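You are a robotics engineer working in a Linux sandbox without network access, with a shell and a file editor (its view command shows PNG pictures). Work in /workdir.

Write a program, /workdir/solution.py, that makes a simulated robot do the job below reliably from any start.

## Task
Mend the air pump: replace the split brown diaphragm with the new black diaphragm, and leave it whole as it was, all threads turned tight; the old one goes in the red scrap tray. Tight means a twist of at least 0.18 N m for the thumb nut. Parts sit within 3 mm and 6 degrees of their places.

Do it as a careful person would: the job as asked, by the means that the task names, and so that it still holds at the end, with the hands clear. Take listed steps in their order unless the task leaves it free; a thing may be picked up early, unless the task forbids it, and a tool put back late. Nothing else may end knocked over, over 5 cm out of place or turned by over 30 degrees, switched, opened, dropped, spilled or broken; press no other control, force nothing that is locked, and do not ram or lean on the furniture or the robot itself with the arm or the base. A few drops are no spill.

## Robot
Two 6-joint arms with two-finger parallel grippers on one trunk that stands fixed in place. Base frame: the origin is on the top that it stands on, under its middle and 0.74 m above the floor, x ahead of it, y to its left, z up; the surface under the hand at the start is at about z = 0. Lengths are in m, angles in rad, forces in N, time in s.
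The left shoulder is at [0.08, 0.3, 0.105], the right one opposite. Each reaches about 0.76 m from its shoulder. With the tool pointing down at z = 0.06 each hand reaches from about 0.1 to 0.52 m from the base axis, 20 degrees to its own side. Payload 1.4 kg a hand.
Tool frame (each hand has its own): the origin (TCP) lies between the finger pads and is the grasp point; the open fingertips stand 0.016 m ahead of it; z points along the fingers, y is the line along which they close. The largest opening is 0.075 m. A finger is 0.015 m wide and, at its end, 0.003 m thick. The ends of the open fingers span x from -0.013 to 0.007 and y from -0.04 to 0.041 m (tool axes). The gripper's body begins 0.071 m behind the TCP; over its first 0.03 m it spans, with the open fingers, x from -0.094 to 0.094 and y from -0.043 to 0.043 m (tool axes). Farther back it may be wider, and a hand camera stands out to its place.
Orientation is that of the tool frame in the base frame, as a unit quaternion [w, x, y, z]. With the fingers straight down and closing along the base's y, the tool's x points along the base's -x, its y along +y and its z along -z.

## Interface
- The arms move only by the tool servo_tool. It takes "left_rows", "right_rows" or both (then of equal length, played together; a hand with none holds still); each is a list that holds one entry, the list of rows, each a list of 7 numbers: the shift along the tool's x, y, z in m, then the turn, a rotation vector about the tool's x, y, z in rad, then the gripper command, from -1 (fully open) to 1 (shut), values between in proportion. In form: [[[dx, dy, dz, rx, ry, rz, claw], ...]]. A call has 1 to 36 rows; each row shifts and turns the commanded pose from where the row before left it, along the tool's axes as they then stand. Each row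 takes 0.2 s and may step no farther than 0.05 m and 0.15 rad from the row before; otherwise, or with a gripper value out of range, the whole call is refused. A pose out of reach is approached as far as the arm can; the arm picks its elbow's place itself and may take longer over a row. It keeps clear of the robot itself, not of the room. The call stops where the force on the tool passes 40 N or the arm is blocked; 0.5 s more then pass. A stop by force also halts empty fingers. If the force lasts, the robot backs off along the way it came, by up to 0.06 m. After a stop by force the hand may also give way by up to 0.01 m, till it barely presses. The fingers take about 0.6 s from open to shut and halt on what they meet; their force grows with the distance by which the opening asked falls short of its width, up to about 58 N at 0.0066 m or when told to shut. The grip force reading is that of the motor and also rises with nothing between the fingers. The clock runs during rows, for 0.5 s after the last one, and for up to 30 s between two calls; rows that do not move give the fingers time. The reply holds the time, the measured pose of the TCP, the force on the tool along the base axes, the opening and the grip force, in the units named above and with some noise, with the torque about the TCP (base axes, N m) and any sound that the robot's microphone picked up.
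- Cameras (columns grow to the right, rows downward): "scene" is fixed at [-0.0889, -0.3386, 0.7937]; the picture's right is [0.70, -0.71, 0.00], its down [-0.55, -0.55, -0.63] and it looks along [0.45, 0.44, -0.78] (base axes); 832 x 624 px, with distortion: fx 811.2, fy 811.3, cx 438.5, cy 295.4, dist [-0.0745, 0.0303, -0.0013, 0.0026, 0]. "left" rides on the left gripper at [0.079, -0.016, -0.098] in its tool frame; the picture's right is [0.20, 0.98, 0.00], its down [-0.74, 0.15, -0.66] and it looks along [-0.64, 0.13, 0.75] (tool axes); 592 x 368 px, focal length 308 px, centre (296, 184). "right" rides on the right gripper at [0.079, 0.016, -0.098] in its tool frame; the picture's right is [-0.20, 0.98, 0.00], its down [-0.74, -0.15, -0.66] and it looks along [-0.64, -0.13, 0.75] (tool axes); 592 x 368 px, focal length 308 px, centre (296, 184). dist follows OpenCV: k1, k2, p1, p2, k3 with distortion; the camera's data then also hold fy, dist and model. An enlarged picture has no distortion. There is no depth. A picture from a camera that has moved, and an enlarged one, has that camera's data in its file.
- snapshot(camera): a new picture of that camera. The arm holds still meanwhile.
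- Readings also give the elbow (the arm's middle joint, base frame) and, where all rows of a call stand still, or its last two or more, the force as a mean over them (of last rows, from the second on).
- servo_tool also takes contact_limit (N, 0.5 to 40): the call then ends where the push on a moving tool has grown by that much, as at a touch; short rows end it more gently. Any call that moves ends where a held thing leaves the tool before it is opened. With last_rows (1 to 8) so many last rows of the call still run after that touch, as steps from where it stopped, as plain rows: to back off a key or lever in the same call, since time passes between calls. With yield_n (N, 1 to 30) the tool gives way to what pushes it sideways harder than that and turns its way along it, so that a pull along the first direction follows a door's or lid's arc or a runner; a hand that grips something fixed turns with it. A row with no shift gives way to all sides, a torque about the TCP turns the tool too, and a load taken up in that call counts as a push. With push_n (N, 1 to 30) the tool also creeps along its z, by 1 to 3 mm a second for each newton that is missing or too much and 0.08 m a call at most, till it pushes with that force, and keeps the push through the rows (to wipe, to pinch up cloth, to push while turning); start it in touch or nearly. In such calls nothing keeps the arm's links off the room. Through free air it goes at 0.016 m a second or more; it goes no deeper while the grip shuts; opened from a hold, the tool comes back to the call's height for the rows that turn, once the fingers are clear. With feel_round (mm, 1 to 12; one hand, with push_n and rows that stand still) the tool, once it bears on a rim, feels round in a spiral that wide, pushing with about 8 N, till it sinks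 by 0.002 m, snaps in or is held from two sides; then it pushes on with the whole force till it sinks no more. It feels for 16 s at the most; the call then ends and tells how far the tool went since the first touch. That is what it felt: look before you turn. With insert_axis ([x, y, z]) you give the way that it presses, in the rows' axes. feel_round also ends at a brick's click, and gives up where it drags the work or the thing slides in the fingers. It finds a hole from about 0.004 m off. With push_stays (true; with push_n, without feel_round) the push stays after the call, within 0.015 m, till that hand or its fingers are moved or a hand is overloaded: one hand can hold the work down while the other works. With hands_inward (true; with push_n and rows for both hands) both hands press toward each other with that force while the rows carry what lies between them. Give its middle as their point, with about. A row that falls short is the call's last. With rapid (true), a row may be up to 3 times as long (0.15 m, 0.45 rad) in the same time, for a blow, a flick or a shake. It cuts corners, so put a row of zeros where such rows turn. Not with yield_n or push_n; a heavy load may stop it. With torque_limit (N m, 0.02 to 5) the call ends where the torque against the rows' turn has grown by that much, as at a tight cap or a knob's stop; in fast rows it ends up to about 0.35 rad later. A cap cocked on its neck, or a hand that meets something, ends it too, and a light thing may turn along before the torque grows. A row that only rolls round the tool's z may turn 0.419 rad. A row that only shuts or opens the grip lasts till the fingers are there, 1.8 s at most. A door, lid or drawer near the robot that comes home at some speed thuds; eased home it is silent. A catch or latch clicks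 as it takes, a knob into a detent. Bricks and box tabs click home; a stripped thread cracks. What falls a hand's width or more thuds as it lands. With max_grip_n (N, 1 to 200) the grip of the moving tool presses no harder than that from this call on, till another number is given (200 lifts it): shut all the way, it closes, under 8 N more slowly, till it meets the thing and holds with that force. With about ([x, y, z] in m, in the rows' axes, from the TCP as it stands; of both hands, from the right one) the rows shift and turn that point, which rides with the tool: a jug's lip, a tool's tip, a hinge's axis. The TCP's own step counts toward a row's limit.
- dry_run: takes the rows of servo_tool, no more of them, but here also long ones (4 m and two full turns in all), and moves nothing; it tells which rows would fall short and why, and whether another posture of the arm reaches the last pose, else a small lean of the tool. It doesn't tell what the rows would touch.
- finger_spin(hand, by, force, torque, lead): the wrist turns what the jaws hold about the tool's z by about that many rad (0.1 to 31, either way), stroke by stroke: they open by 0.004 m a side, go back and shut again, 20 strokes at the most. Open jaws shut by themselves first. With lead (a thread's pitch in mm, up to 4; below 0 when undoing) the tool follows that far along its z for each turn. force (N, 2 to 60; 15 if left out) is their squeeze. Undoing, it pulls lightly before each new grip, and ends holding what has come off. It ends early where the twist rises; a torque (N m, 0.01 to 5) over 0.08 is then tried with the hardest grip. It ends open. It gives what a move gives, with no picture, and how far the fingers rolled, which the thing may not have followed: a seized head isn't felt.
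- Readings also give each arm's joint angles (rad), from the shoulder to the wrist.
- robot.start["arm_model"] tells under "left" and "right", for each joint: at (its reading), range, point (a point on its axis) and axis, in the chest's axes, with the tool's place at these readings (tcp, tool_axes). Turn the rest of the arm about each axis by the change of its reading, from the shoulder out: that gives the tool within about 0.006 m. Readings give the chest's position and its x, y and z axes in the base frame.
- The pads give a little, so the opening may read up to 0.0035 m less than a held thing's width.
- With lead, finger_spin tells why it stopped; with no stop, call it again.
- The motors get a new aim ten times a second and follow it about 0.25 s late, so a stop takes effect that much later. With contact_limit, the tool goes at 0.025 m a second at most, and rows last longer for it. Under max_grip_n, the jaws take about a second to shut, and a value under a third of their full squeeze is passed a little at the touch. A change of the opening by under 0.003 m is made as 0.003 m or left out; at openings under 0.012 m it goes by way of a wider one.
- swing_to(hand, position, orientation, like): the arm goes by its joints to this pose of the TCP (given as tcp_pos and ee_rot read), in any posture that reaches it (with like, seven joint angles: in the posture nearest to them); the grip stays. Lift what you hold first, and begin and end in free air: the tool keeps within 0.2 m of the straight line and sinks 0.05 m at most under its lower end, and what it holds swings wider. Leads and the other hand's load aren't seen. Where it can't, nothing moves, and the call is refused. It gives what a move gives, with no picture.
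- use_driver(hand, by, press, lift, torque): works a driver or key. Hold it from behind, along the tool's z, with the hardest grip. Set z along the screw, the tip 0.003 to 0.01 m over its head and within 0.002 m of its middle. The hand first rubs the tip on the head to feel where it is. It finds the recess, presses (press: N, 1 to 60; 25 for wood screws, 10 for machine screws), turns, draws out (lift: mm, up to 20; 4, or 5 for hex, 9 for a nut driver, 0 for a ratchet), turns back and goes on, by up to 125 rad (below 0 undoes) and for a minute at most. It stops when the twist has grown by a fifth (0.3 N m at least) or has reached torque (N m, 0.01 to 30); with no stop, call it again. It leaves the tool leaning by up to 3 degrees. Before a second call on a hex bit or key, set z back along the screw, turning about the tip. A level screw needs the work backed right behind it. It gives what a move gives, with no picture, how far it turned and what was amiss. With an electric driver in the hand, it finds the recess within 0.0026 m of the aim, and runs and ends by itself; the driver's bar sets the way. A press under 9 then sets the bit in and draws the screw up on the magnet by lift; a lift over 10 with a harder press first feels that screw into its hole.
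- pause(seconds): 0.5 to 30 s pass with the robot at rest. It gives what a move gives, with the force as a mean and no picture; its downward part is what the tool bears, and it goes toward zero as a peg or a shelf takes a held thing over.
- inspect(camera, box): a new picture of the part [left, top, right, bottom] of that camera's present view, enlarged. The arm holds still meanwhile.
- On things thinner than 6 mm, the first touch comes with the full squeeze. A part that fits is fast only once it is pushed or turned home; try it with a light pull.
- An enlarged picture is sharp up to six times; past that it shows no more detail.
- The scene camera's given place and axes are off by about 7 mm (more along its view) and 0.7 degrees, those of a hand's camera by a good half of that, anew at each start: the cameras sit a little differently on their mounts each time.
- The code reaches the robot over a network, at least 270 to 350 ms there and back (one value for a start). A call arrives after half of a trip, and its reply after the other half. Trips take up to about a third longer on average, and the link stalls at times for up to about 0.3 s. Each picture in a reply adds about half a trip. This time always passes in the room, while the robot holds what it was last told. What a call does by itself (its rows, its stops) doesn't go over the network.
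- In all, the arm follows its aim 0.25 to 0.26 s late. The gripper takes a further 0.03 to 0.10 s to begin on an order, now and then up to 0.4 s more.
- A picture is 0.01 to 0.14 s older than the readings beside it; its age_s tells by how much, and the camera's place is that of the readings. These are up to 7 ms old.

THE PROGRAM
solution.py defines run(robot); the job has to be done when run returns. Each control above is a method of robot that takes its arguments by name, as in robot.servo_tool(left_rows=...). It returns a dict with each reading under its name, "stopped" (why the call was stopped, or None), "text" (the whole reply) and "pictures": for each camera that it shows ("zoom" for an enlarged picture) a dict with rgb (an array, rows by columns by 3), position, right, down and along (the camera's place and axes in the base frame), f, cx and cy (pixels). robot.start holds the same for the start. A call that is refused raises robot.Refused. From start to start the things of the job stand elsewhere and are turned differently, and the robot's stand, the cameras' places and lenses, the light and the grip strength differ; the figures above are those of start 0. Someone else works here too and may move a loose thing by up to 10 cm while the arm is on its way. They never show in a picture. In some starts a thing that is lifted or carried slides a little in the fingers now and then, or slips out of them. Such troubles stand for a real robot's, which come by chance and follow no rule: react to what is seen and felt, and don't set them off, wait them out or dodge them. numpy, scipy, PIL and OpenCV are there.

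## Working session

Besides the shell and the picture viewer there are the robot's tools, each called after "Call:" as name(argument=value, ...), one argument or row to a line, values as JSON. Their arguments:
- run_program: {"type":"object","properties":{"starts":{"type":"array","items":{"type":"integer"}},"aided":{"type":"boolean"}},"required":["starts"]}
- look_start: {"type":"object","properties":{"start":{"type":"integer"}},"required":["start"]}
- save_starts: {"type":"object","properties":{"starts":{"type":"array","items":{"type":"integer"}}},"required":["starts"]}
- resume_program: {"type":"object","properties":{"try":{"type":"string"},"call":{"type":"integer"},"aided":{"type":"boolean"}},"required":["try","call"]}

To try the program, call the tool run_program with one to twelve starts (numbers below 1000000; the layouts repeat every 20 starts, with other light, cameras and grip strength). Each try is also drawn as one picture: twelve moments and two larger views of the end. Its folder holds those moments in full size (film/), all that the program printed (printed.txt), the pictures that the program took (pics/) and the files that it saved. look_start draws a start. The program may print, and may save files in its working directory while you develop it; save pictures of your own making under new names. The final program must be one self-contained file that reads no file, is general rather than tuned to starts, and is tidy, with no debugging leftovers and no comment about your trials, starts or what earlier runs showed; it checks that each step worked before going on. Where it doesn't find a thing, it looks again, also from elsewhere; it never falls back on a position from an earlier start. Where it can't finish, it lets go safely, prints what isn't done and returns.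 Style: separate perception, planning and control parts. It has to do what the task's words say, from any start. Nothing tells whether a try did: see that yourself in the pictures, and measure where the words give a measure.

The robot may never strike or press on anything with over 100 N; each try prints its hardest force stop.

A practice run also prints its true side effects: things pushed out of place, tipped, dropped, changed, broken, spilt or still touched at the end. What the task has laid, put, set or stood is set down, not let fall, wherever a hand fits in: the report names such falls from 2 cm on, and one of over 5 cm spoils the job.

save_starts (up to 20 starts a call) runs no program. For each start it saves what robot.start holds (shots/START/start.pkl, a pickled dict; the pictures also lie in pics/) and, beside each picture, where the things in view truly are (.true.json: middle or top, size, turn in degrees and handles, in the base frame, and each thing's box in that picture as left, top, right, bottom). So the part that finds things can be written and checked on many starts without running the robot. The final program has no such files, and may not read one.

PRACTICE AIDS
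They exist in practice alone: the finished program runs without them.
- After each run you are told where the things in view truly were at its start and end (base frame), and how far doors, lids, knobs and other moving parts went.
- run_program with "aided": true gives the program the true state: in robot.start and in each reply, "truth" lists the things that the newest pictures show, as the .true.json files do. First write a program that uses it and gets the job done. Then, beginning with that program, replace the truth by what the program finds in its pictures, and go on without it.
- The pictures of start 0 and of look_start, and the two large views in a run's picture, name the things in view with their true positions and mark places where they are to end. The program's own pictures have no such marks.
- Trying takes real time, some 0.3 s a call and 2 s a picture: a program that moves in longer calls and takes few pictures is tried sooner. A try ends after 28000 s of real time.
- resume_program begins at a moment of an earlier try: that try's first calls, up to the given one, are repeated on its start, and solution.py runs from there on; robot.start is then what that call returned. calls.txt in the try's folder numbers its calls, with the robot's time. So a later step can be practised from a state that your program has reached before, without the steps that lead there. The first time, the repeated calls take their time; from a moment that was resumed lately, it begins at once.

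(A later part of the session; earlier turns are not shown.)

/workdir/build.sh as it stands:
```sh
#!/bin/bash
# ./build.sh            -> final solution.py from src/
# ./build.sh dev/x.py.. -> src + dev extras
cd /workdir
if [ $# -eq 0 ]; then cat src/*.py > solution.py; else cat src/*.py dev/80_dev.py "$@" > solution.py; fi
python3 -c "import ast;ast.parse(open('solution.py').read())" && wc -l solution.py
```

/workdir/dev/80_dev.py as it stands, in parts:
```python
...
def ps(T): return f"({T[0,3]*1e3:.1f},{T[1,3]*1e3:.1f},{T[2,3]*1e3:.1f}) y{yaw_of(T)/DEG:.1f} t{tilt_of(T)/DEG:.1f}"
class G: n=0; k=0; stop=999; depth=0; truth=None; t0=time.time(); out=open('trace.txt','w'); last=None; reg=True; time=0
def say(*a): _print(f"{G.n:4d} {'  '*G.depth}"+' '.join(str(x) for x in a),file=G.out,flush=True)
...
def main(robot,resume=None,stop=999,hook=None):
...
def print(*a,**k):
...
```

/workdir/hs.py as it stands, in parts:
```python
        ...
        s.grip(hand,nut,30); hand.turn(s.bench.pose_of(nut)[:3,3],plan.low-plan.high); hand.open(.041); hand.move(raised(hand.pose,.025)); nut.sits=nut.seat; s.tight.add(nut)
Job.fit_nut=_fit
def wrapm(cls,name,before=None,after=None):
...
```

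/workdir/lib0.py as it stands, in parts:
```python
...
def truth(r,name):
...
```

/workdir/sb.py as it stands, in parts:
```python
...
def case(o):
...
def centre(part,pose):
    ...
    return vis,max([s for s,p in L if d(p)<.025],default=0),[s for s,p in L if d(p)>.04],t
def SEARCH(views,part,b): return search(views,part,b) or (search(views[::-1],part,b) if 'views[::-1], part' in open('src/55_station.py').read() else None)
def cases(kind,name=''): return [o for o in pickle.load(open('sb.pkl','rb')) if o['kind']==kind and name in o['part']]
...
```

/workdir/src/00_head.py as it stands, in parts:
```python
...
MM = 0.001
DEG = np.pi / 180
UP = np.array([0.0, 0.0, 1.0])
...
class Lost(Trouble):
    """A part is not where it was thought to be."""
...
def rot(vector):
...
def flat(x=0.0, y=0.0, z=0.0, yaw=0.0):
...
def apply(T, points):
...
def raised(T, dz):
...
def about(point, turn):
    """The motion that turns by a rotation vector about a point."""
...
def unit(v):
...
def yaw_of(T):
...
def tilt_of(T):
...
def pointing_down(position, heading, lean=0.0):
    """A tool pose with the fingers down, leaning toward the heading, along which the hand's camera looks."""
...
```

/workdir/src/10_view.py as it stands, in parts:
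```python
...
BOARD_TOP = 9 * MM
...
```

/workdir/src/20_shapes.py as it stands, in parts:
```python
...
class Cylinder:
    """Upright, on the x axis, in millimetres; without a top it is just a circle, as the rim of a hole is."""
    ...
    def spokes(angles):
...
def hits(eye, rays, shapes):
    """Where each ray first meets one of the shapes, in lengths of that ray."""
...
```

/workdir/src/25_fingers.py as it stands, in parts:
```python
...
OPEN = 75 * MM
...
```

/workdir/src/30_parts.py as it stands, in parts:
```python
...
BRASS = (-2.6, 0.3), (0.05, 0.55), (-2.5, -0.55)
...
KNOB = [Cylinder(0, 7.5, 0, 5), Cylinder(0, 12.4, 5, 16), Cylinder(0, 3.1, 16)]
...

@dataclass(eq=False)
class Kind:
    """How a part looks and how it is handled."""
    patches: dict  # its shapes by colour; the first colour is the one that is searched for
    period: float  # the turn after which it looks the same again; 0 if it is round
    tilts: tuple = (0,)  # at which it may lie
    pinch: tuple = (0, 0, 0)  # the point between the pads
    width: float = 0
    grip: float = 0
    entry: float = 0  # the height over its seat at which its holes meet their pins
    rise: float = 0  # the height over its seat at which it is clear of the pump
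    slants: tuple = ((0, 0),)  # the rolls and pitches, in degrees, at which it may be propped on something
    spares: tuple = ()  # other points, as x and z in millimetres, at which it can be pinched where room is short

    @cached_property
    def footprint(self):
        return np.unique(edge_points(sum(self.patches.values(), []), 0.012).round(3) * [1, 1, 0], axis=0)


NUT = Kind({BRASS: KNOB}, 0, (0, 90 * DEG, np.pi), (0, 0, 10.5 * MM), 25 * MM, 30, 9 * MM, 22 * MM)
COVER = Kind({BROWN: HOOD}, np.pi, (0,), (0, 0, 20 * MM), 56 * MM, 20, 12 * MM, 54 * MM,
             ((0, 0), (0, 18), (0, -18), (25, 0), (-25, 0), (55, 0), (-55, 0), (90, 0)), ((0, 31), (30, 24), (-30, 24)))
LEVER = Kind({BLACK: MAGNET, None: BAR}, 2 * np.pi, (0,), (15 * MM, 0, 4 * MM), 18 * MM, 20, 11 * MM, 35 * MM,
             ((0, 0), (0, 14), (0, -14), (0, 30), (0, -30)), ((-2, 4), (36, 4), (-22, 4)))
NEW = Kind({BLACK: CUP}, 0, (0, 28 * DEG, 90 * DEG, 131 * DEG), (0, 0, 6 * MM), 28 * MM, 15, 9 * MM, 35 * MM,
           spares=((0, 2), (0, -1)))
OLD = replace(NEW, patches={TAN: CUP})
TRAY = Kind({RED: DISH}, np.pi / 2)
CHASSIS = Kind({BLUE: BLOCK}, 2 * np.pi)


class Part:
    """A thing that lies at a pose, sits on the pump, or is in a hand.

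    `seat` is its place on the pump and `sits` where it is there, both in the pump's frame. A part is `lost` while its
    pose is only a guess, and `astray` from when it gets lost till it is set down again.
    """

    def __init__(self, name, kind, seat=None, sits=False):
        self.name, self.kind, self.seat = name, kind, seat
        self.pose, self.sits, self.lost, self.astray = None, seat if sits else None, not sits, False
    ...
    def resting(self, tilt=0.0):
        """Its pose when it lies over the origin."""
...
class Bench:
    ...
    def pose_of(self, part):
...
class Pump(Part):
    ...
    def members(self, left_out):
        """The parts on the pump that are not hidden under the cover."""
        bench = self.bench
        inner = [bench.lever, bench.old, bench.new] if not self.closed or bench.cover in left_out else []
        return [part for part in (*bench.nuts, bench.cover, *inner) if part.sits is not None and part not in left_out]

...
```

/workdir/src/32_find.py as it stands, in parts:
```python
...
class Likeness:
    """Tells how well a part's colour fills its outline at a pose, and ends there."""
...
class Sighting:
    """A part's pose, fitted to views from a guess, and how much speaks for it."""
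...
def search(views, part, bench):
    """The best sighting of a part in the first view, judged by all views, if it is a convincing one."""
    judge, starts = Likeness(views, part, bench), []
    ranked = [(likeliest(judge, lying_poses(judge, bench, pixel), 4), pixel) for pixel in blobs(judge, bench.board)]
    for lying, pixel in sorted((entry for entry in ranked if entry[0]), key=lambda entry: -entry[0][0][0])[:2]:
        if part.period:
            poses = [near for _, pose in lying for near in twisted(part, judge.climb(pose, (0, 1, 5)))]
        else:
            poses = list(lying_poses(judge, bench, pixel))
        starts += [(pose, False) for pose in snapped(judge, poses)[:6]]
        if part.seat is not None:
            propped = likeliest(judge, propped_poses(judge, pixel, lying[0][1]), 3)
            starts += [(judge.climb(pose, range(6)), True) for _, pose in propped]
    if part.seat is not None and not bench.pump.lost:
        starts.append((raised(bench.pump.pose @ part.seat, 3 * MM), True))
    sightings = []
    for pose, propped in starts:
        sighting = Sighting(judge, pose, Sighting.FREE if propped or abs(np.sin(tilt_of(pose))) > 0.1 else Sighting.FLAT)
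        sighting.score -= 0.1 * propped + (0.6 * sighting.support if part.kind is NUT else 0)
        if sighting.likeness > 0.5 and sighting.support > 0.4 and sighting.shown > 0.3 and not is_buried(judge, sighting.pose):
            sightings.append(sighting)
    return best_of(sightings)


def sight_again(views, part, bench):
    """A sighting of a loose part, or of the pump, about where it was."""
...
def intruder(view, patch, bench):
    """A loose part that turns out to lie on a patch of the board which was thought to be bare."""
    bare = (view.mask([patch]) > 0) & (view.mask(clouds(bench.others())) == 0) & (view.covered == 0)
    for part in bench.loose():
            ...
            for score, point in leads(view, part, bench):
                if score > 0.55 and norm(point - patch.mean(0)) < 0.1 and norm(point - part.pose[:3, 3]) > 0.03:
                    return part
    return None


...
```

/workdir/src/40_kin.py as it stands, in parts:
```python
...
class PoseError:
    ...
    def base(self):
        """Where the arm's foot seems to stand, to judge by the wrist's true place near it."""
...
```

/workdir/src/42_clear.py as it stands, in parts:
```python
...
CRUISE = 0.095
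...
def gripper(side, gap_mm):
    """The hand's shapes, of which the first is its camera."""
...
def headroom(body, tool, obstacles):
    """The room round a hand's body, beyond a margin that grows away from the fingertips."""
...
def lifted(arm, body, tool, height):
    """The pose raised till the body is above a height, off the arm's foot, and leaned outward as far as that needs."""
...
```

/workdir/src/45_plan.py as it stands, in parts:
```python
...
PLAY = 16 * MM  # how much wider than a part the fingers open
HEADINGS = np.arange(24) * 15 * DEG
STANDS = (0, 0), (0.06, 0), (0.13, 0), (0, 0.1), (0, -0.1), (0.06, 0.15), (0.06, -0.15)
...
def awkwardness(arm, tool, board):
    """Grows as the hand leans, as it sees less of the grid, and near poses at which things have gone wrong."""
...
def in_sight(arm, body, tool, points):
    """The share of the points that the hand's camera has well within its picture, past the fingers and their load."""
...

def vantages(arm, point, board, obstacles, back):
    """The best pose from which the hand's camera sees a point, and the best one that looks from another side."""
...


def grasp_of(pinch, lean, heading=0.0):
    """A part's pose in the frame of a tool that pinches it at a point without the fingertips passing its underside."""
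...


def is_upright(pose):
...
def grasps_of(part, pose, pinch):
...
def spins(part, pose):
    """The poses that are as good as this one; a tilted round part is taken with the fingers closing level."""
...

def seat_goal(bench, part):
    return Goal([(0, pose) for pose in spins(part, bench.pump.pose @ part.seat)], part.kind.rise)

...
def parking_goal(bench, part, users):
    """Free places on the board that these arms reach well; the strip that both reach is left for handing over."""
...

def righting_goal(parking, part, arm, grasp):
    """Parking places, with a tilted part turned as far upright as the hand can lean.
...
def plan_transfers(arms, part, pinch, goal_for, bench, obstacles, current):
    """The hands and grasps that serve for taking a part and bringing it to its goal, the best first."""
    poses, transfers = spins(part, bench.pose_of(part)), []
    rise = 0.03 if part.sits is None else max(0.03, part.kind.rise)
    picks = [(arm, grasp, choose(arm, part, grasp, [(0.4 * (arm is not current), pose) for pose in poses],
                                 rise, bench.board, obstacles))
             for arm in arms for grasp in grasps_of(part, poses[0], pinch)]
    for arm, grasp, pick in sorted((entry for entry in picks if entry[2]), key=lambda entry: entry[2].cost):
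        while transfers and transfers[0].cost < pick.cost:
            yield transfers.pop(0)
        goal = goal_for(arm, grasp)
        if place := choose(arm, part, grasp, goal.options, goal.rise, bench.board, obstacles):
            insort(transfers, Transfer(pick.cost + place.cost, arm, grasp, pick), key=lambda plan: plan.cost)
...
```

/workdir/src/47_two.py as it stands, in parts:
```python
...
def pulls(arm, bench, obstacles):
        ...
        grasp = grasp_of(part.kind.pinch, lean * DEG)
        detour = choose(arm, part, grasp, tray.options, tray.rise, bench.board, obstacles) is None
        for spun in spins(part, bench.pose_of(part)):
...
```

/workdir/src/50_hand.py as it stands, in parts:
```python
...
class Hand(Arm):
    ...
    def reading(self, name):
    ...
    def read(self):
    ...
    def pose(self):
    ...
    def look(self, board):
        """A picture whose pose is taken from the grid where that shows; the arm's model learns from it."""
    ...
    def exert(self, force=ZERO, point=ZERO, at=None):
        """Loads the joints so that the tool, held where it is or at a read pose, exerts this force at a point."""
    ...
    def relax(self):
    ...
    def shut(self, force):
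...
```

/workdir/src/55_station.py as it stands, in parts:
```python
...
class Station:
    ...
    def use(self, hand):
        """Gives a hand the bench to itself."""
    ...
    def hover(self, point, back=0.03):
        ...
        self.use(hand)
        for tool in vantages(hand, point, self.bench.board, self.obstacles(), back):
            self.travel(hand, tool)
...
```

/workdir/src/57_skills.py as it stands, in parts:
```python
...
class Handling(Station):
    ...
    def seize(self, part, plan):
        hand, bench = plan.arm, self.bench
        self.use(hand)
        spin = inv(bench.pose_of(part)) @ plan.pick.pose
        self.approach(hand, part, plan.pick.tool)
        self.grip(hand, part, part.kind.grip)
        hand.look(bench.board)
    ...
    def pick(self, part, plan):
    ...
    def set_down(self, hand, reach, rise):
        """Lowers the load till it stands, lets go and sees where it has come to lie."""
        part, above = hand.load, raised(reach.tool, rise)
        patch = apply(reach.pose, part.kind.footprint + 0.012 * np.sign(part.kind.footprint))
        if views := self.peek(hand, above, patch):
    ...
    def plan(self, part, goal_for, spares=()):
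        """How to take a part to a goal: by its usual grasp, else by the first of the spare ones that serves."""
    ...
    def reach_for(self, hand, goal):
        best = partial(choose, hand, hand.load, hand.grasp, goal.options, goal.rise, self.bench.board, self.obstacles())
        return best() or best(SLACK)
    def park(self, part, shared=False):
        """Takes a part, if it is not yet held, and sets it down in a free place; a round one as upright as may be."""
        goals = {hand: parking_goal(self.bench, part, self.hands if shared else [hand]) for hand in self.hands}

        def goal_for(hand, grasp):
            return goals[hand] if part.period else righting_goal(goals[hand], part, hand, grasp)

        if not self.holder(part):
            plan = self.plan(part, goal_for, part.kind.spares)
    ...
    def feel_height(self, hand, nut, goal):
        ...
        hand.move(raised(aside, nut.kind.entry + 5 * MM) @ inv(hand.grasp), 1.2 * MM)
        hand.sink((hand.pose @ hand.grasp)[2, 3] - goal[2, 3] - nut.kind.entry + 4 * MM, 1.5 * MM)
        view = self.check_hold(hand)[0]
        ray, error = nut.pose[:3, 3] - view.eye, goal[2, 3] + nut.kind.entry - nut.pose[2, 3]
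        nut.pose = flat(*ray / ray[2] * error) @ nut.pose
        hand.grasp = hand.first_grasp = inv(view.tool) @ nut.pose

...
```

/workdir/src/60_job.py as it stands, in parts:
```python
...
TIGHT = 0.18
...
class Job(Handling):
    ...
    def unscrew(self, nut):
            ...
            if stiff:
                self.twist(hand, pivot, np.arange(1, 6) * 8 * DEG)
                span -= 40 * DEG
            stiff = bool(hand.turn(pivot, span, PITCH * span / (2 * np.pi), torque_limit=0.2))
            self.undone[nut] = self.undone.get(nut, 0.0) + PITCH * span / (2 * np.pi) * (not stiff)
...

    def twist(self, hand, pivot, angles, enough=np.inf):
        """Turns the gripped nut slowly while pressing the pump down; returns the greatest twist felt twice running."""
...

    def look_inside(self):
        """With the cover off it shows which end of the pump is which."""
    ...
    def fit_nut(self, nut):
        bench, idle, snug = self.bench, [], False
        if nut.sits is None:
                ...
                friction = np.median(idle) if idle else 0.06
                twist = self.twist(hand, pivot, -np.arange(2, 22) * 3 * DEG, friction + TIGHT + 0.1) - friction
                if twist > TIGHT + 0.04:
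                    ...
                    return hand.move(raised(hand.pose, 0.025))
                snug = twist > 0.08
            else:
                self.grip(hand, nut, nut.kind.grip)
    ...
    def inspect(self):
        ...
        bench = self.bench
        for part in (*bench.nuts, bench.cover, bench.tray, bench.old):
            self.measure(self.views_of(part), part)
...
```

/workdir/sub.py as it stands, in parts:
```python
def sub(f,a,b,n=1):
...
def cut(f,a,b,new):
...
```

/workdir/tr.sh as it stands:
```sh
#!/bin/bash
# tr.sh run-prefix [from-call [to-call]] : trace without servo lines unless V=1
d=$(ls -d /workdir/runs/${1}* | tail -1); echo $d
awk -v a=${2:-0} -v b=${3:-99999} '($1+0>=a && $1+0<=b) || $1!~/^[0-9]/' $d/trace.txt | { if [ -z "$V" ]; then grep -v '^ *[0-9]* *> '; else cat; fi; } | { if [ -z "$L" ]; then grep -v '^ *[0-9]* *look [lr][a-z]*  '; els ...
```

```bash
cd /workdir; cat sub.py; cat > e1.py <<'E'
from sub import *
P='45_plan'
cut(P,'def vantages(','def grasp_of(','''def vantages(arm, body, point, board, obstacles, back):
    """The best pose from which the hand's camera sees a point, and the best one that looks from another side."""
    options, patch = [], point + Cylinder.spokes(HEADINGS[::6]) * 0.015
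    shapes = [shape for obstacle in obstacles for shape in obstacle.shapes]
    for heading, (farther, aside) in product(HEADINGS, STANDS):
        tool = pointing_down(point - rot(UP * heading) @ [back + farther, aside, 0], heading)
        tool = lifted(arm, body, tool, CRUISE + 0.01) if 0.13 < norm((tool[:3, 3] - arm.base)[:2]) < 0.6 else None
        if tool is not None and in_sight(arm, body, tool, patch) == 1:
            eye = (tool @ arm.mount)[:3, 3]
            hidden = (hits(eye, patch - eye, shapes) < 1).mean()
            options.append((awkwardness(arm, tool, board) + 12 * np.hypot(farther, aside) + 2 * hidden, tool))
    tools, sides = [], []
    for _, tool in sorted(options, key=lambda option: option[0]):
        side = unit(((tool @ arm.mount)[:3, 3] - point)[:2])
        if len(tools) < 2 and all(side @ other < 0.5 for other in sides) and headroom(body, tool, obstacles) > 10 * MM:
            tools, sides = tools + [tool], sides + [side]
    return tools


''')
cut(P,'@dataclass\nclass Reach:','def seat_goal(','''@dataclass
class Goal:
    """Poses of a part, with costs, and how far above them it comes straight down; `suits` may rule some out."""
    options: list
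    rise: float = 0.025
    suits: object = None


@dataclass
class Reach:
    """A hand's pose at a part's pose."""
    cost: float
    pose: np.ndarray
    tool: np.ndarray


def choose(arm, part, grasp, goal, board, obstacles, slack=0.0):
    """The best of a goal's poses that the hand can come down to with this grasp, or to within `slack` above it."""
    body, best = gripper(arm.side, int(min(part.kind.width + PLAY, OPEN) / MM)), None
    reaches = [Reach(cost, pose, pose @ inv(grasp)) for cost, pose in goal.options]
    reaches = [reach for reach in reaches if reach.tool[2, 2] < -0.7 and norm(reach.tool[:3, 3] - arm.base) < 0.62]
    for reach in reaches:
        reach.cost += awkwardness(arm, reach.tool, board)
    for reach in sorted(reaches, key=lambda reach: reach.cost):
        if best and reach.cost > best.cost:
            break
        room = arm.room(raised(reach.tool, goal.rise))
        room = min(room, arm.room(reach.tool)) if room > 0 else room
        reach.cost += 8 * max(0, 0.15 - room)
        if room > 0 and (not best or reach.cost < best.cost):
            clear = all(headroom(body, raised(reach.tool, dz), obstacles) > 0 for dz in (slack, goal.rise / 2, goal.rise))
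            if clear and (not goal.suits or goal.suits(reach.pose)):
                best = reach
    return best


def pick_rise(part):
    return 0.03 if part.sits is None else max(0.03, part.kind.rise)


''')
cut(P,'def righting_goal(','@dataclass\nclass Transfer','''def righting_goal(parking, part, arm, grasp, board, obstacles):
    """Parking places, with a round part turned so far upright that it settles on its base.

    If the hand cannot lean that far with this grasp, the part is laid where it can be taken square to its axis.
    """
    def can_be_taken(pose):
        fallen = flat(*pose[:2, 3], BOARD_TOP, yaw_of(pose[:, 2:])) @ part.resting(part.kind.fallen)
        goal = Goal([(0, spun) for spun in spins(part, fallen)], 0.04)
        return any(choose(arm, part, grasp_of(part.kind.pinch, side * (part.kind.fallen - 42 * DEG)), goal, board, obstacles)
                   for side in (-1, 1))

    lean = np.arctan2(grasp[2, 0], -grasp[2, 2])
    tilts = np.unique(np.maximum(abs(lean) - np.array([40, 34, 26, 14, 0]) * DEG, 0))
    settles = tilts < part.kind.tipping
    poses = {tilt: part.resting(np.sign(lean) * tilt) for tilt in (tilts[settles] if settles[0] else [max(tilts[0], 90 * DEG)])}
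    return Goal([(cost + tilt / (6 * DEG), spot @ pose) for tilt, pose in poses.items() for cost, spot in parking.options[:120]],
                suits=None if settles[0] else can_be_taken)


''')
cut(P,'    poses, transfers = spins(part, bench.pose_of(part)), []','    for arm, grasp, pick in sorted(','''    poses, transfers = spins(part, bench.pose_of(part)), []
    places = {arm: Goal([(0.4 * (arm is not current), pose) for pose in poses], pick_rise(part)) for arm in arms}
    picks = [(arm, grasp, choose(arm, part, grasp, places[arm], bench.board, obstacles))
             for arm in arms for grasp in grasps_of(part, poses[0], pinch)]
''')
sub(P,'''        goal = goal_for(arm, grasp)
        if place := choose(arm, part, grasp, goal.options, goal.rise, bench.board, obstacles):''','''        if place := choose(arm, part, grasp, goal_for(arm, grasp), bench.board, obstacles):''')
sub('47_two','tray.options, tray.rise, bench','tray, bench')
S='57_skills'
sub(S,'goal.options, goal.rise, self.bench','goal, self.bench')
sub(S,'''        rise = 0.03 if part.sits is None else max(0.03, part.kind.rise)
        hand = self.seize(part, plan)
''','''        rise, hand = pick_rise(part), self.seize(part, plan)
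''')
sub(S,'''        goals = {hand: parking_goal(self.bench, part, self.hands if shared else [hand]) for hand in self.hands}

        def goal_for(hand, grasp):
            return goals[hand] if part.period else righting_goal(goals[hand], part, hand, grasp)
''','''        goals = {hand: parking_goal(self.bench, part, self.hands if shared else [hand]) for hand in self.hands}
        board, obstacles = self.bench.board, self.obstacles(part)

        def goal_for(hand, grasp):
            return goals[hand] if part.period else righting_goal(goals[hand], part, hand, grasp, board, obstacles)
''')
sub(S,'''        part, above = hand.load, raised(reach.tool, rise)
''','''        self.use(hand)
        part, above = hand.load, raised(reach.tool, rise)
''')
sub(S,'''        bench = self.bench
        seat, aside = inv(bench.pump.pose) @ reach.pose, None
''','''        self.use(hand)
        bench = self.bench
        seat, aside = inv(bench.pump.pose) @ reach.pose, None
''')
sub(S,'''nut.kind.entry + 4 * MM, 1.5 * MM)''','''nut.kind.entry + 6 * MM, 1.5 * MM)''')
sub(S,'''        nut.pose = flat(*ray / ray[2] * error) @ nut.pose
''','''        if error > 3 * MM:
            raise Lost(self.bench.pump, "has no stud where the nut came down")
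        nut.pose = flat(*ray / ray[2] * error) @ nut.pose
''')
sub('55_station','vantages(hand, point,','vantages(hand, hand.body, point,')
Q='30_parts'
sub(Q,'''    spares: tuple = ()  # other points, as x and z in millimetres, at which it can be pinched where room is short
''','''    spares: tuple = ()  # other points, as x and z in millimetres, at which it can be pinched where room is short
    tipping: float = 0  # the tilt from which a round part still settles on its base
    fallen: float = 0  # the tilt at which it comes to lie otherwise
''')
sub(Q,'''NUT = Kind({BRASS: KNOB}, 0, (0, 90 * DEG, np.pi), (0, 0, 10.5 * MM), 25 * MM, 30, 9 * MM, 22 * MM)''',
'''NUT = Kind({BRASS: KNOB}, 0, (0, 46 * DEG, 90 * DEG, np.pi), (0, 0, 10.5 * MM), 25 * MM, 30, 9 * MM, 22 * MM,
           tipping=28 * DEG, fallen=90 * DEG)''')
sub(Q,'''spares=((0, 2), (0, -1)))''','''spares=((0, 2), (0, -1)), tipping=54 * DEG, fallen=131 * DEG)''')
F='32_find'
sub(F,'sighting.shown > 0.3 and','sighting.shown > 0.5 and')
sub(F,'if score > 0.55 and norm(point - patch','if score > 0.7 and norm(point - patch')
J='60_job'
cut(J,'    def twist(self','    def look_inside','''    def twist(self, hand, pivot, angles, press, enough=np.inf):
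        """Turns the gripped nut slowly while pressing the pump down; returns the greatest twist felt twice running.

        It ends early when the twist is enough, or drops because something slips.
        """
        start, point, felt, last = hand.pose, apply(inv(hand.pose), pivot), 0.0, 0.0
        hand.exert(-press * UP, point)
        for angle in angles:
            hand.exert(-press * UP, point, hand.error.read(about(pivot, UP * angle) @ start))
            torque = -np.sign(angle) * hand.reading("wrist_torque")[2]
            felt, last = max(felt, min(torque, last)), torque
            if felt > enough or torque < felt - 0.12:
                break
        hand.relax()
        return felt

''')
sub(J,'''                self.twist(hand, pivot, np.arange(1, 6) * 8 * DEG)
                span -= 40 * DEG
''','''                self.twist(hand, pivot, np.arange(1, 6) * 8 * DEG, 14)
                span = plan.high - plan.heading(hand.pose)
''')
sub(J,'''bench, idle, snug = self.bench, [], False''','''bench, idle, snug, press = self.bench, [], False, 14''')
sub(J,'''-np.arange(2, 22) * 3 * DEG, friction + TIGHT + 0.1) - friction''','''-np.arange(2, 13) * 3 * DEG, press, friction + TIGHT + 0.1) - friction''')
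sub(J,'''                snug = twist > 0.08
''','''                snug, press = twist > 0.08, min(press + 4, 24)
''')
E
python3 e1.py; python3 lint.py | tail -5; python3 hs.py -v 13 11 2>&1 | head -70 | grep -v '^==' | cut -c1-120 | head -24
```

```text
def sub(f,a,b,n=1):
    import glob
    f=glob.glob(f'/workdir/src/{f}*')[0] if f[0].isdigit() else f
    s=open(f).read(); assert s.count(a)>=1,('missing',f,a); assert n!=1 or s.count(a)==1,('multiple',f,a); open(f,'w').write(s.replace(a,b))
def cut(f,a,b,new):
    import glob
    f=glob.glob(f'/workdir/src/{f}*')[0]; s=open(f).read(); i=s.index(a); j=s.index(b,i) if b else len(s); open(f,'w').write(s[:i]+new+s[j:])
unused globals []
unused attrs []
unknown attrs []
lines 2537 over 120: 29
4 pick new diaphragm l (144,306,18)y-176t131 [32 27 14]
16 down new diaphragm (234,225,27)y-123t121 [88 36 20]
28 pick new diaphragm r (234,225,27)y-123t131 [ 57 -42   0]
40 down new diaphragm (352,-142,19)y-63t49 [-63  40   0]
68 strokes left 200 lean 0
73 down thumb nut 1 (315,191,9)y-63t0 [-63   0   0]
90 strokes left 200 lean 0
95 down thumb nut 2 (234,225,9)y-63t0 [-63   0   0]
102 pick cover l (232,58,31)y-112t0 [-112    0    0]
113 down cover (347,279,9)y-33t0 [-33   0   0]
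124 pick lever l (233,61,47)y-112t0 [-112    0    0]
135 down lever (365,98,9)y57t0 [57  0  0]
145 hold r [37.  0. 34.] [28 14 65]
171 down old diaphragm (239,-111,16)y42t0 [42  0  0]
178 pick new diaphragm r (352,-142,9)y117t0 [117  -6   0]
190 engage new diaphragm r [38 -6  0]
204 pick lever l (365,98,9)y57t0 [57  0  0]
216 engage lever l [-112    0    0]
228 pick cover l (347,279,9)y-33t0 [-33   0   0]
239 engage cover l [-112    0    0]
253 pick thumb nut 1 l (315,191,9)y-63t0 [-63   0   0]
264 engage thumb nut 1 l [-67   0   0]
271 ! Trouble: the pump has no stud where the nut came down.
279 engage thumb nut 1 l [38  0  0]
```

```bash
cd /workdir; cat > e2.py <<'E'
from sub import *
P='45_plan'
cut(P,'    def can_be_taken(pose):','@dataclass\nclass Transfer','''    def can_be_taken(pose):
        goal = Goal([(0, spun) for spun in spins(part, pose)], 0.04)
        grasps = (grasp_of(part.kind.pinch, side * (tilt_of(pose) - 42 * DEG)) for side in (-1, 1))
        return any(choose(arm, part, square, goal, board, obstacles) for square in grasps)

    def lying(tilt):
        pose = part.resting(np.sign(lean) * tilt)
        return [(cost + tilt / (6 * DEG), spot @ pose) for cost, spot in parking.options[:120]]

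    lean = np.arctan2(grasp[2, 0], -grasp[2, 2])
    tilts = np.unique(np.maximum(abs(lean) - np.array([40, 34, 26, 14, 0]) * DEG, 0))
    if tilts[0] > part.kind.tipping:
        return Goal(lying(max(tilts[0], part.kind.fallen)), suits=can_be_taken)
    return Goal([option for tilt in tilts[tilts <= part.kind.tipping] for option in lying(tilt)])


''')
sub('hs.py','Job.fit_nut=_fit','Job.fit_nut=_fit; Handling.feel_height=lambda *a:None')
E
python3 e2.py; cat all.sh; time ./all.sh
```

```text
#!/bin/bash
cd /workdir; (python3 hs.py 0 1 2 3 4 5 6 7 8 9 > /tmp/a.txt 2>&1 &  python3 hs.py 10 11 12 13 14 15 16 17 18 19 > /tmp/b.txt 2>&1; wait); cat /tmp/a.txt /tmp/b.txt | cut -c1-220
0 ok 25s picks 7 
1 ok 25s picks 7 
2 ok 25s picks 7 
3 ok 25s picks 7 
4 ok 25s picks 7 
5 ok 28s picks 8 
6 ok 26s picks 8 
7 ok 26s picks 7 
8 ok 25s picks 7 
9 ok 31s picks 8 
10 ok 25s picks 7 
11 ok 34s picks 9 
12 ok 21s picks 7 
13 ok 34s picks 9 
14 ok 24s picks 7 
15 ok 24s picks 7 
16 ok 25s picks 7 
17 ok 24s picks 7 
18 ok 25s picks 7 
19 ok 24s picks 7 
real	4m21.404s
user	8m38.153s
sys	0m0.104s
```

```bash
cd /workdir
cat > cb.py <<'E'
from sb import *
def one(o):
    views,part,b,e=case(o); t=time.process_time(); s=sight_again(views,part,b); t=time.process_time()-t
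    if not o['true']: return None
    s0=Sighting(Likeness(views,part,b),part.pose)
    def err(p):
        c,tl,yaw=min(o['true'],key=lambda x:norm(x[0]-centre(part,p))); per=part.period and min(part.period,np.pi)
        return round(norm((c-centre(part,p))[:2])*1e3,1), round(abs((yaw_of(p)-yaw+per/2)%per-per/2)/DEG,1) if per else 0
    return err(part.pose),err(s0.pose),round(s0.support,2),s and err(s.pose),s and round(s.support,2),t
C=[o for o in cases('confirm') if o['run'][:3]=='050']; print(len(C))
C=[o for k,o in enumerate(C) if k%4==0 or (o['run'],o['n']//10) in(('050_start31',145),('050_start31',146),('050_start25',77))]
with mp.Pool(2) as p: R=p.map(one,C,8)
ok=[(o,r) for o,r in zip(C,R) if r]
print(len(ok),'time',np.round(np.percentile([r[-1] for o,r in ok],[50,90,100]),2))
for o,r in ok:
    if r[3] is None or max(r[3][0],r[1][0])>2.5 or max(r[3][1],r[1][1])>2: print(o['run'],o['n'],o['part'],*r[:-1])
E
time python3 cb.py | sed 's/np.float64//g' | head -60
```

```text
470
120 time [0.1  0.29 0.54]
050_start25 779 pump ((7.0), (6.1)) ((6.0), (5.8)) 0.31 ((0.1), (0.6)) 0.71
050_start25 822 pump ((6.6), (5.8)) ((5.9), (6.6)) 0.11 ((0.2), (0.2)) 0.75
050_start31 68 new diaphragm ((9.4), 0) ((9.1), 0) 0.53 ((9.1), 0) 0.53
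050_start31 723 new diaphragm ((475.8), 0) ((475.9), 0) 0.04 None None
050_start31 1459 pump ((4.7), (2.9)) ((4.0), (2.9)) 0.21 ((1.5), (0.6)) 0.87
050_start31 1463 pump ((6.9), (0.6)) ((6.6), (0.8)) 0.5 ((1.4), (0.6)) 0.65
050_start31 1504 pump ((6.4), (0.6)) ((6.4), (0.7)) 0.52 ((1.5), (0.5)) 0.67
050_start31 1572 pump ((5.8), (0.3)) ((5.2), (0.4)) 0.43 ((1.1), (0.3)) 0.71
050_start31 1636 pump ((6.3), (0.2)) ((6.5), (0.3)) 0.36 ((0.6), (0.3)) 0.79
050_start31 1706 pump ((7.0), (0.9)) ((7.2), (0.9)) 0.51 ((0.7), (0.8)) 0.68
050_start31 1771 pump ((7.7), (0.1)) ((7.6), (0.2)) 0.39 ((1.4), (0.1)) 0.8
050_start33 295 new diaphragm ((0.2), 0) ((0.2), 0) 0.0 None None
real	0m11.194s
user	0m20.518s
sys	0m0.692s
```

```bash
cd /workdir; grep "STEP" runs/050_start38/trace.txt | head -7; cat > dev/x1.py <<'E'

def tt(): 
    t=G.truth if isinstance(G.truth,list) else G.truth['things']
    return [(x['tilt'],np.round(np.array(x['centre'])*1e3,1)) for x in t if 'new black' in x['name']]
def hook(job):
    b=job.bench; part=b.new; raw=Handling.tip_upright
    for tilt,mode in [(50,0),(50,2),(57,0),(57,1),(57,2),(64,2)]:
        def tip(s,hand,pose):
            hand.look(b.board); say('@@ down',tilt,mode,tt(),hand.gap,hand.reading('ft_force'))
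            if mode==1: hand.shut(4)
            if mode==2: raw(s,hand,pose)
            if mode: hand.look(b.board); say('@@ after',tt(),hand.gap,hand.reading('ft_force'))
        Handling.tip_upright=tip
        pk={h:parking_goal(b,part,[h]) for h in job.hands}
        goal=lambda h,g: Goal([(c,spot@part.resting(s*tilt*DEG)) for c,spot in pk[h].options[:60] for s in(1,-1)])
        plan=job.plan(part,goal); job.pick(part,plan); h=plan.arm
        job.set_down(h,job.reach_for(h,goal(h,h.grasp)),.025); say('@@ result',tt(),ps(part.pose))
        for _ in range(3):
            if not is_upright(part.pose): job.park(part); say('@@ parked',tt(),ps(part.pose))
    G.stop=0
def run(robot): main(robot,resume='/workdir/runs/050_start38/step5.ck',hook=hook)
E
./build.sh dev/x1.py
```

```text
   0 === STEP 0 find the board with the left hand | real 0s cpu 0s sim 0s
   9 === STEP 1 find the board with the right hand | real 9s cpu 1s sim 11s
  18 === STEP 2 find the pump | real 19s cpu 2s sim 24s
  25 === STEP 3 find the scrap tray | real 36s cpu 5s sim 44s
  33 === STEP 4 find the new diaphragm | real 55s cpu 8s sim 69s
  41 === STEP 5 take off the thumb nut 1 | real 77s cpu 13s sim 93s
 171 === STEP 6 take off the thumb nut 2 | real 314s cpu 25s sim 302s
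2685 solution.py
```

Call:
resume_program(
  try="050_start38",
  call=41,
  aided=true,
)

```text
start 38: the program ran to its end; ended at 241 s after 70 calls; force stops 0; side effects: ap board is still touched; picture: runs/051_start38/film.png
truly, at the start (base frame, m): air pump chassis middle [0.367, 0.12, 0.043], turned -91.0 degrees; air pump cover middle [0.367, 0.12, 0.049], turned -91.0 degrees; new black diaphragm middle [0.292, 0.271, 0.022], turned -94.0 degrees; thumb nut middle [0.369, 0.186, 0.075], turned -91.0 degrees; thumb nut middle [0.365, 0.054, 0.075], turned -91.0 degrees; scrap top [0.257, -0.089, 0.013], turned 66.0 degrees; orange towel middle [0.439, 0.519, 0.022], its own corners [[0.529, 0.53, 0.003], [0.446, 0.619, 0.003], [0.355, 0.63, 0.022], [0.358, 0.391, 0.005]], 30% lying open; grey project board middle [0.37, 0.051, 0.005], turned -90.0 degrees; red scrap tray middle [0.257, -0.089, 0.02], turned 66.0 degrees; air pump leaflet middle [0.639, -0.001, 0.133], turned -89.0 degrees; cream laundry basket middle [0.59, -0.685, 0.045], turned 90.0 degrees
truly, at the end (base frame, m): air pump chassis middle [0.367, 0.12, 0.043], turned -91.0 degrees; air pump cover middle [0.367, 0.12, 0.049], turned -91.0 degrees; new black diaphragm middle [0.31, 0.254, 0.019], turned 2.0 degrees; thumb nut middle [0.369, 0.186, 0.075], turned -91.0 degrees; thumb nut middle [0.365, 0.054, 0.075], turned -91.0 degrees; scrap top [0.257, -0.089, 0.013], turned 66.0 degrees; grey project board middle [0.37, 0.051, 0.005], turned -90.0 degrees; orange towel middle [0.439, 0.519, 0.022], its own corners [[0.529, 0.53, 0.003], [0.446, 0.619, 0.003], [0.355, 0.63, 0.022], [0.358, 0.391, 0.005]], 30% lying open; folded teal t-shirt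 middle [0.179, -0.719, 0.029], turned -89.0 degrees; folded teal t-shirt middle [0.196, -0.714, 0.009], turned -91.0 degrees; red scrap tray middle [0.257, -0.089, 0.02], turned 66.0 degrees; air pump leaflet middle [0.639, -0.001, 0.133], turned -89.0 degrees
CRASH
```

```bash
cd /workdir; V=1 ./tr.sh 051 | tail -42
```

```text
  96 approach left new diaphragm (307.1,258.9,30.2) y57.8 t138.0
  97 > l 36r [316.4 252.3 98.4] F [-0.1 0. 0.9] Mz -0.01 gap 44.1 
  98 > l 1r [315.7 251.8 81.9] F [-0.4 0.4 1.5] Mz -0.01 gap 44.1 
  99 confirm new diaphragm L0.89 S0.64 n66 v1.00 (312.5,267.7,27.4) y59.9 t130.6 d [-0.2 -0.1 -0.1]
 100 > l 3r [314.9 252.2 54.5] F [1. -1.9 0.8] Mz 0.02 gap 44.1 
 101 confirm new diaphragm L0.86 S0.66 n78 v1.00 (312.4,267.8,27.4) y60.2 t130.6 d [-0.2 0.1 0.3]
 102 > l 2r [314.6 250.6 35.3] F [-0.7 1. 5.3] Mz -0.12 gap 43.8 
 103 > l 1r [314.5 250.2 35.8] F [-0.6 1.3 8.1] Mz 0.08 gap 43.8 
 104 > l 1r [314.8 250.7 35.5] F [-1.2 1.8 11.6] Mz 0.22 gap 43.8 
 105 > l 1r [315. 250.8 35.3] F [-0.9 -2.4 16.2] Mz 0.29 gap 43.8 
 106 confirm new diaphragm L0.87 S0.69 n90 v1.00 (312.4,267.8,27.4) y60.0 t130.6 d [0.1 -0. -0.2]
 107 > l 1r [314.9 250.7 35.2] F [-2. -2.2 22.2] Mz 0.42 gap 43.8 
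 108 > l 1r [315. 250.7 35.1] F [-4.4 1.8 21.1] Mz -0.67 gap 43.5 
 109 > l 1r [314.5 250.9 34.8] F [-1.1 -4.1 23.6] Mz 0.5 gap 43.5 
 110 > l 1r [314.4 251.1 34.5] F [-2.3 -1.1 27.7] Mz 0.07 gap 43.5 
 111 > l 1r max_grip_n=15 [315.4 250.1 34.8] F [-3.6 -2.8 26.2] Mz 0.05 gap 40.9 
 111 CRASH Traceback (most recent call last):
  File "solution.py", line 2650, in main
    if hook: hook(job)
             ~~~~^^^^^
  File "solution.py", line 2683, in hook
    if not is_upright(part.pose): job.park(part); say('@@ parked',tt(),ps(part.pose))
                                  ~~~~~~~~^^^^^^
  File "solution.py", line 2583, in g
    try: r=f(*a,**k)
           ~^^^^^^^^
  File "solution.py", line 2118, in park
    self.pick(part, plan)
    ~~~~~~~~~^^^^^^^^^^^^
  File "solution.py", line 2583, in g
    try: r=f(*a,**k)
           ~^^^^^^^^
  File "solution.py", line 2041, in pick
    rise, hand = pick_rise(part), self.seize(part, plan)
                                  ~~~~~~~~~~^^^^^^^^^^^^
  File "solution.py", line 2035, in seize
    self.grip(hand, part, part.kind.grip)
    ~~~~~~~~~^^^^^^^^^^^^^^^^^^^^^^^^^^^^
  File "solution.py", line 2007, in grip
    raise Trouble(f"the fingers have not got hold of the {part.name}")
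<run_path>.Trouble: the fingers have not got hold of the new diaphragm
```

```bash
cd /workdir; V=1 L=1 ./tr.sh 051 41 96 | grep -v 'leads\|confirm' | cut -c1-190
```

```text
/workdir/runs/051_start38
  42 > dry every row is in reach
  42 plan new diaphragm -> transfer left c2.7 reach c0.3 (289.5,277.7,9.0) y-64.4 t0.0 tool[-64.4 -6. 0.] 
  42 pick new diaphragm transfer left c2.7 reach c0.3 (289.5,277.7,9.0) y-64.4 t0.0 tool[-64.4 -6. 0.]
  42 approach left new diaphragm (288.9,278.9,27.3) y115.6 t174.0
  43 > l 1r [285.8 193.1 116.8] F [-1.1 1.7 0.9] Mz -0.01 gap 44.1 
  44 > l 33r [295. 272.2 78.7] F [0.5 0. 1.3] Mz -0.01 gap 44.1 
  45 look left [290.2 278.1 80.] [-64.5 -6.1 0.2] innov [-0.4 0.7 0.3 -0.2 0.1 -0.2]
  46 > l 3r [292.5 274.1 47.3] F [1.3 -0.9 1.7] Mz 0.01 gap 44.1 
  47 look left [287.8 279.7 48.6] [-64.6 -6.2 -0.2] innov [-0.6 0.1 0.1 0. 0.1 -0.2]
  48 > l 2r [293.8 272.5 26.3] F [-0.1 -0.6 1.1] Mz -0.01 gap 44.1 
  49 look left [289.4 279.1 27.5] [-64.3 -5.9 -0.3] innov [-0. 1.2 -0.2 -0. -0.1 0.1]
  50 > l 1r max_grip_n=15 [293.6 272.7 25.5] F [1.2 0.5 2.9] Mz -0.01 gap 15.1 
  51 look left [289.2 279.3 26.8] [-64.2 -5.9 -0.2] innov [-0.1 0.2 -0. -0.1 0. 0.]
  52 > l 5r [293.4 273.4 52.] F [0.1 0. -1.3] Mz -0.01 gap 15.1 
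  53 look left [288.7 279.3 53.2] [-64.3 -5.7 -0.4] innov [-0.2 -0. -0. 0. 0.1 -0.] load [162. 79.4 4.4]
  53 held new diaphragm gap15.1 [0.5 0. 17.8] L0.82 S0.50 n39 [-0.2 -0. -0.6 -0.] | slip L0.82 S0.57 n45 [-0.1 -0. -0.5 -0.5]
  53 reach_for left -> reach c2.4 (311.5,266.3,19.6) y119.3 t50.0 tool[119.5 44.2 -0.] 
  53 set_down left reach c2.4 (311.5,266.3,19.6) y119.3 t50.0 tool[119.5 44.2 -0.] 0.025
  54 > l 36r [309. 266.2 53.8] F [0.3 -1.7 1.3] Mz 0.0 gap 15.1 
  55 look left [304.9 275.5 58.7] [119. 44.3 -0.2] innov [-1.2 -0.7 -0.7 -0.4 0.2 -0.3] load [149.5 57.2 15.6]
  55 held new diaphragm gap15.1 [0.5 0. 17.8] L0.88 S0.58 n47 [-0.1 0.1 -0.3 -0.2] | slip L0.88 S0.58 n47 [-0. 0.1 -0.4 -0.4]
  56 > l 2r [308.3 268.2 32.8] F [0.3 -0.4 3.8] Mz 0.0 gap 15.1 
  57 > l 3r [309.6 269.4 34.] F [-3. 1. 15.6] Mz 0.0 gap 15.1 
  58 look left [306.5 279.6 39.7] [121.6 45.5 1.4] innov [-0.1 1.6 -0.2 -0. 0.1 0.2] load [153.2 55.5 -3.4]
  58 @@ down 50 0 [(51, array([310., 271., 35.]))] 0.0151 [-3. 1. 15.6]
  59 > l 1r [319.7 274.6 36.4] F [-0.4 2.4 12.] Mz -0.26 gap 44.1 
  60 > l 3r [310.5 267.6 55.1] F [0.1 0. -0.7] Mz 0.01 gap 44.1 
  61 > l 2r [317.8 274.8 64.7] F [1.3 -0.2 -1.6] Mz 0.06 gap 44.1 
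  62 > l 29r [296.8 282.9 121.] F [-1.2 0.7 0.] Mz 0.01 gap 44.1 
  63 look left [292.8 288.2 121.8] [-44.2 -0.3 0.] innov [0.3 0.2 0.2 -0.1 -0. 0.]
  63 examine new diaphragm [325. 291. 23.]
  64 > l 11r [248.1 286.1 121.3] F [1. 0.4 -0.2] Mz -0.02 gap 44.1 
  65 look left [245.3 290.9 122.4] [-1. 0.2 0.2] innov [0.6 -0.6 0.3 0.1 0.1 -0.2]
  67 > l 16r [288.3 217.1 117.6] F [-1.2 0.8 -0.1] Mz 0.0 gap 44.1 
  68 look left [285.3 222.4 119.9] [60.6 -0. 0.3] innov [0.5 0.6 0.4 0. -0.1 0.1]
  69 search new diaphragm -> L0.89 S0.59 n311 v1.00 (325.3,282.9,27.8) y-120.0 t133.9 [3.3s]
  69 @@ result [(132, array([332., 285., 19.]))] (325.3,282.9,27.8) y-120.0 t133.9
  69 park new diaphragm
  70 > dry every row is in reach
  70 plan new diaphragm -> transfer left c22.2 reach c0.0 (325.3,282.9,27.8) y-120.2 t133.9 tool[59.8 0. -0.] [3.6s]
  70 pick new diaphragm transfer left c22.2 reach c0.0 (325.3,282.9,27.8) y-120.2 t133.9 tool[59.8 0. -0.]
  70 approach left new diaphragm (327.5,286.6,32.6) y-120.2 t180.0
  71 > l 8r [330.5 280.9 84.4] F [1. -1.1 1.5] Mz 0.02 gap 44.1 
  72 look left [328.7 286. 86.6] [59.4 -0.2 -0.5] innov [0.1 -0.2 -0.1 -0.2 -0.2 -0.3]
  73 > l 3r [329.2 282.1 51.9] F [0.9 -0.4 2.7] Mz 0.05 gap 44.1 
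  74 look left [327.5 287.3 54.] [59.4 0.1 -0.1] innov [0.5 0.3 -0.1 0.1 -0. -0.]
  75 > l 2r [329. 281.2 30.2] F [-0.2 -0.1 1.] Mz 0.0 gap 44.1 
  76 look left [327.5 287.6 32.1] [60. 0. 0.1] innov [0.5 1.3 -0.4 0.1 0.1 0.2]
  77 > l 1r max_grip_n=15 [328.6 282.2 28.4] F [-0.1 0.3 -0.6] Mz -0.02 gap 15.1 
  78 look left [327.2 287.8 30.5] [60. 0. 0.3] innov [0.4 -0.2 -0. 0. -0. -0.1]
  79 > l 5r [327.9 282. 55.5] F [-4.8 -1.2 -1.8] Mz -0.01 gap 15.1 
  80 look left [326.9 287.8 57.7] [60.2 0.2 0.5] innov [0.8 0.6 0.3 0. -0.1 0.] load [168.9 44.2 24.1]
  80 held new diaphragm gap15.1 [4.7 -0. 2.6] L0.96 S0.81 n55 [0.2 0.2 1.5 0.1] | slip L0.96 S0.82 n56 [0. 0.2 1.7 0.2]
  80 reach_for left -> reach c22.1 (311.5,266.3,27.4) y59.3 t131.0 tool[-121.3 -2.9 0.3] 
  80 set_down left reach c22.1 (311.5,266.3,27.4) y59.3 t131.0 tool[-121.3 -2.9 0.3] 0.025
  81 > l 36r [313.9 255.7 104.9] F [4.4 0.2 1.8] Mz -0.07 gap 15.1 
  82 > l 3r [313.7 255.8 58.5] F [0.6 0.4 1.6] Mz 0.01 gap 15.1 
  83 look left [308.5 261.7 59.3] [-121.3 -2.5 0.8] innov [-0.6 0. -0.7 -0.1 -0.2 -0.] load [150.3 57. 24.]
  83 held new diaphragm gap15.1 [4.7 -0. 2.6] L0.66 S0.64 n44 [0.1 0.1 1.5 0.2] | slip L0.66 S0.65 n44 [-0. 0.1 1.6 0.3]
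  84 > l 2r [314.4 257.3 36.8] F [-0.3 -1. 1.] Mz 0.03 gap 15.1 
  85 > l 3r [314.4 257.3 29.1] F [-0.4 0.3 2.] Mz -0.02 gap 15.1 
  86 > l 1r [314.2 257.4 28.5] F [-0.5 -0.4 0.9] Mz 0.01 gap 44.1 
  87 > l 3r [312.7 257.8 55.] F [-0.4 0.1 -3.8] Mz -0.03 gap 44.1 
  88 > l 19r [295.5 281.3 121.9] F [-1.6 -0.7 -1.1] Mz -0.03 gap 44.1 
  89 look left [291.1 285.5 122.6] [-45.3 -0.4 0.2] innov [0. -0.7 0.1 0. 0. -0.2]
  89 examine new diaphragm [308. 266. 23.]
  90 > l 15r [236.7 242.7 120.3] F [0.6 -0.4 0.7] Mz -0.01 gap 44.1 
  91 look left [233.1 247.3 121.2] [15.3 0.1 0.3] innov [0.4 -0.2 0.1 0.3 0. 0.1]
  93 > l 18r [309.2 180.8 118.1] F [-1.6 1.8 -0.5] Mz -0.03 gap 44.1 
  94 look left [305.3 186.1 120.4] [90.1 -0.1 0.1] innov [0.2 0.7 -0. 0.1 -0. 0.]
  95 search new diaphragm -> None [3.3s]
  95 search new diaphragm -> L0.76 S0.41 n265 v1.00 (312.7,267.9,27.4) y60.0 t130.6 [1.6s]
  95 @@ parked [(131, array([310., 254., 19.]))] (312.7,267.9,27.4) y60.0 t130.6
  95 park new diaphragm
  96 > dry every row is in reach
  96 plan new diaphragm -> transfer left c12.6 reach c2.1 (312.7,267.9,27.4) y57.8 t130.6 tool[-122.2 42. -0.] [1.9s]
  96 pick new diaphragm transfer left c12.6 reach c2.1 (312.7,267.9,27.4) y57.8 t130.6 tool[-122.2 42. -0.]
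  96 approach left new diaphragm (307.1,258.9,30.2) y57.8 t138.0
  File "solution.py", line 2650, in main
    if hook: hook(job)
             ~~~~^^^^^
  File "solution.py", line 2683, in hook
    if not is_upright(part.pose): job.park(part); say('@@ parked',tt(),ps(part.pose))
                                  ~~~~~~~~^^^^^^
  File "solution.py", line 2583, in g
    try: r=f(*a,**k)
           ~^^^^^^^^
  File "solution.py", line 2118, in park
    self.pick(part, plan)
    ~~~~~~~~~^^^^^^^^^^^^
  File "solution.py", line 2583, in g
    try: r=f(*a,**k)
           ~^^^^^^^^
  File "solution.py", line 2041, in pick
    rise, hand = pick_rise(part), self.seize(part, plan)
                                  ~~~~~~~~~~^^^^^^^^^^^^
  File "solution.py", line 2035, in seize
    self.grip(hand, part, part.kind.grip)
    ~~~~~~~~~^^^^^^^^^^^^^^^^^^^^^^^^^^^^
  File "solution.py", line 2007, in grip
    raise Trouble(f"the fingers have not got hold of the {part.name}")
<run_path>.Trouble: the fingers have not got hold of the new diaphragm
```

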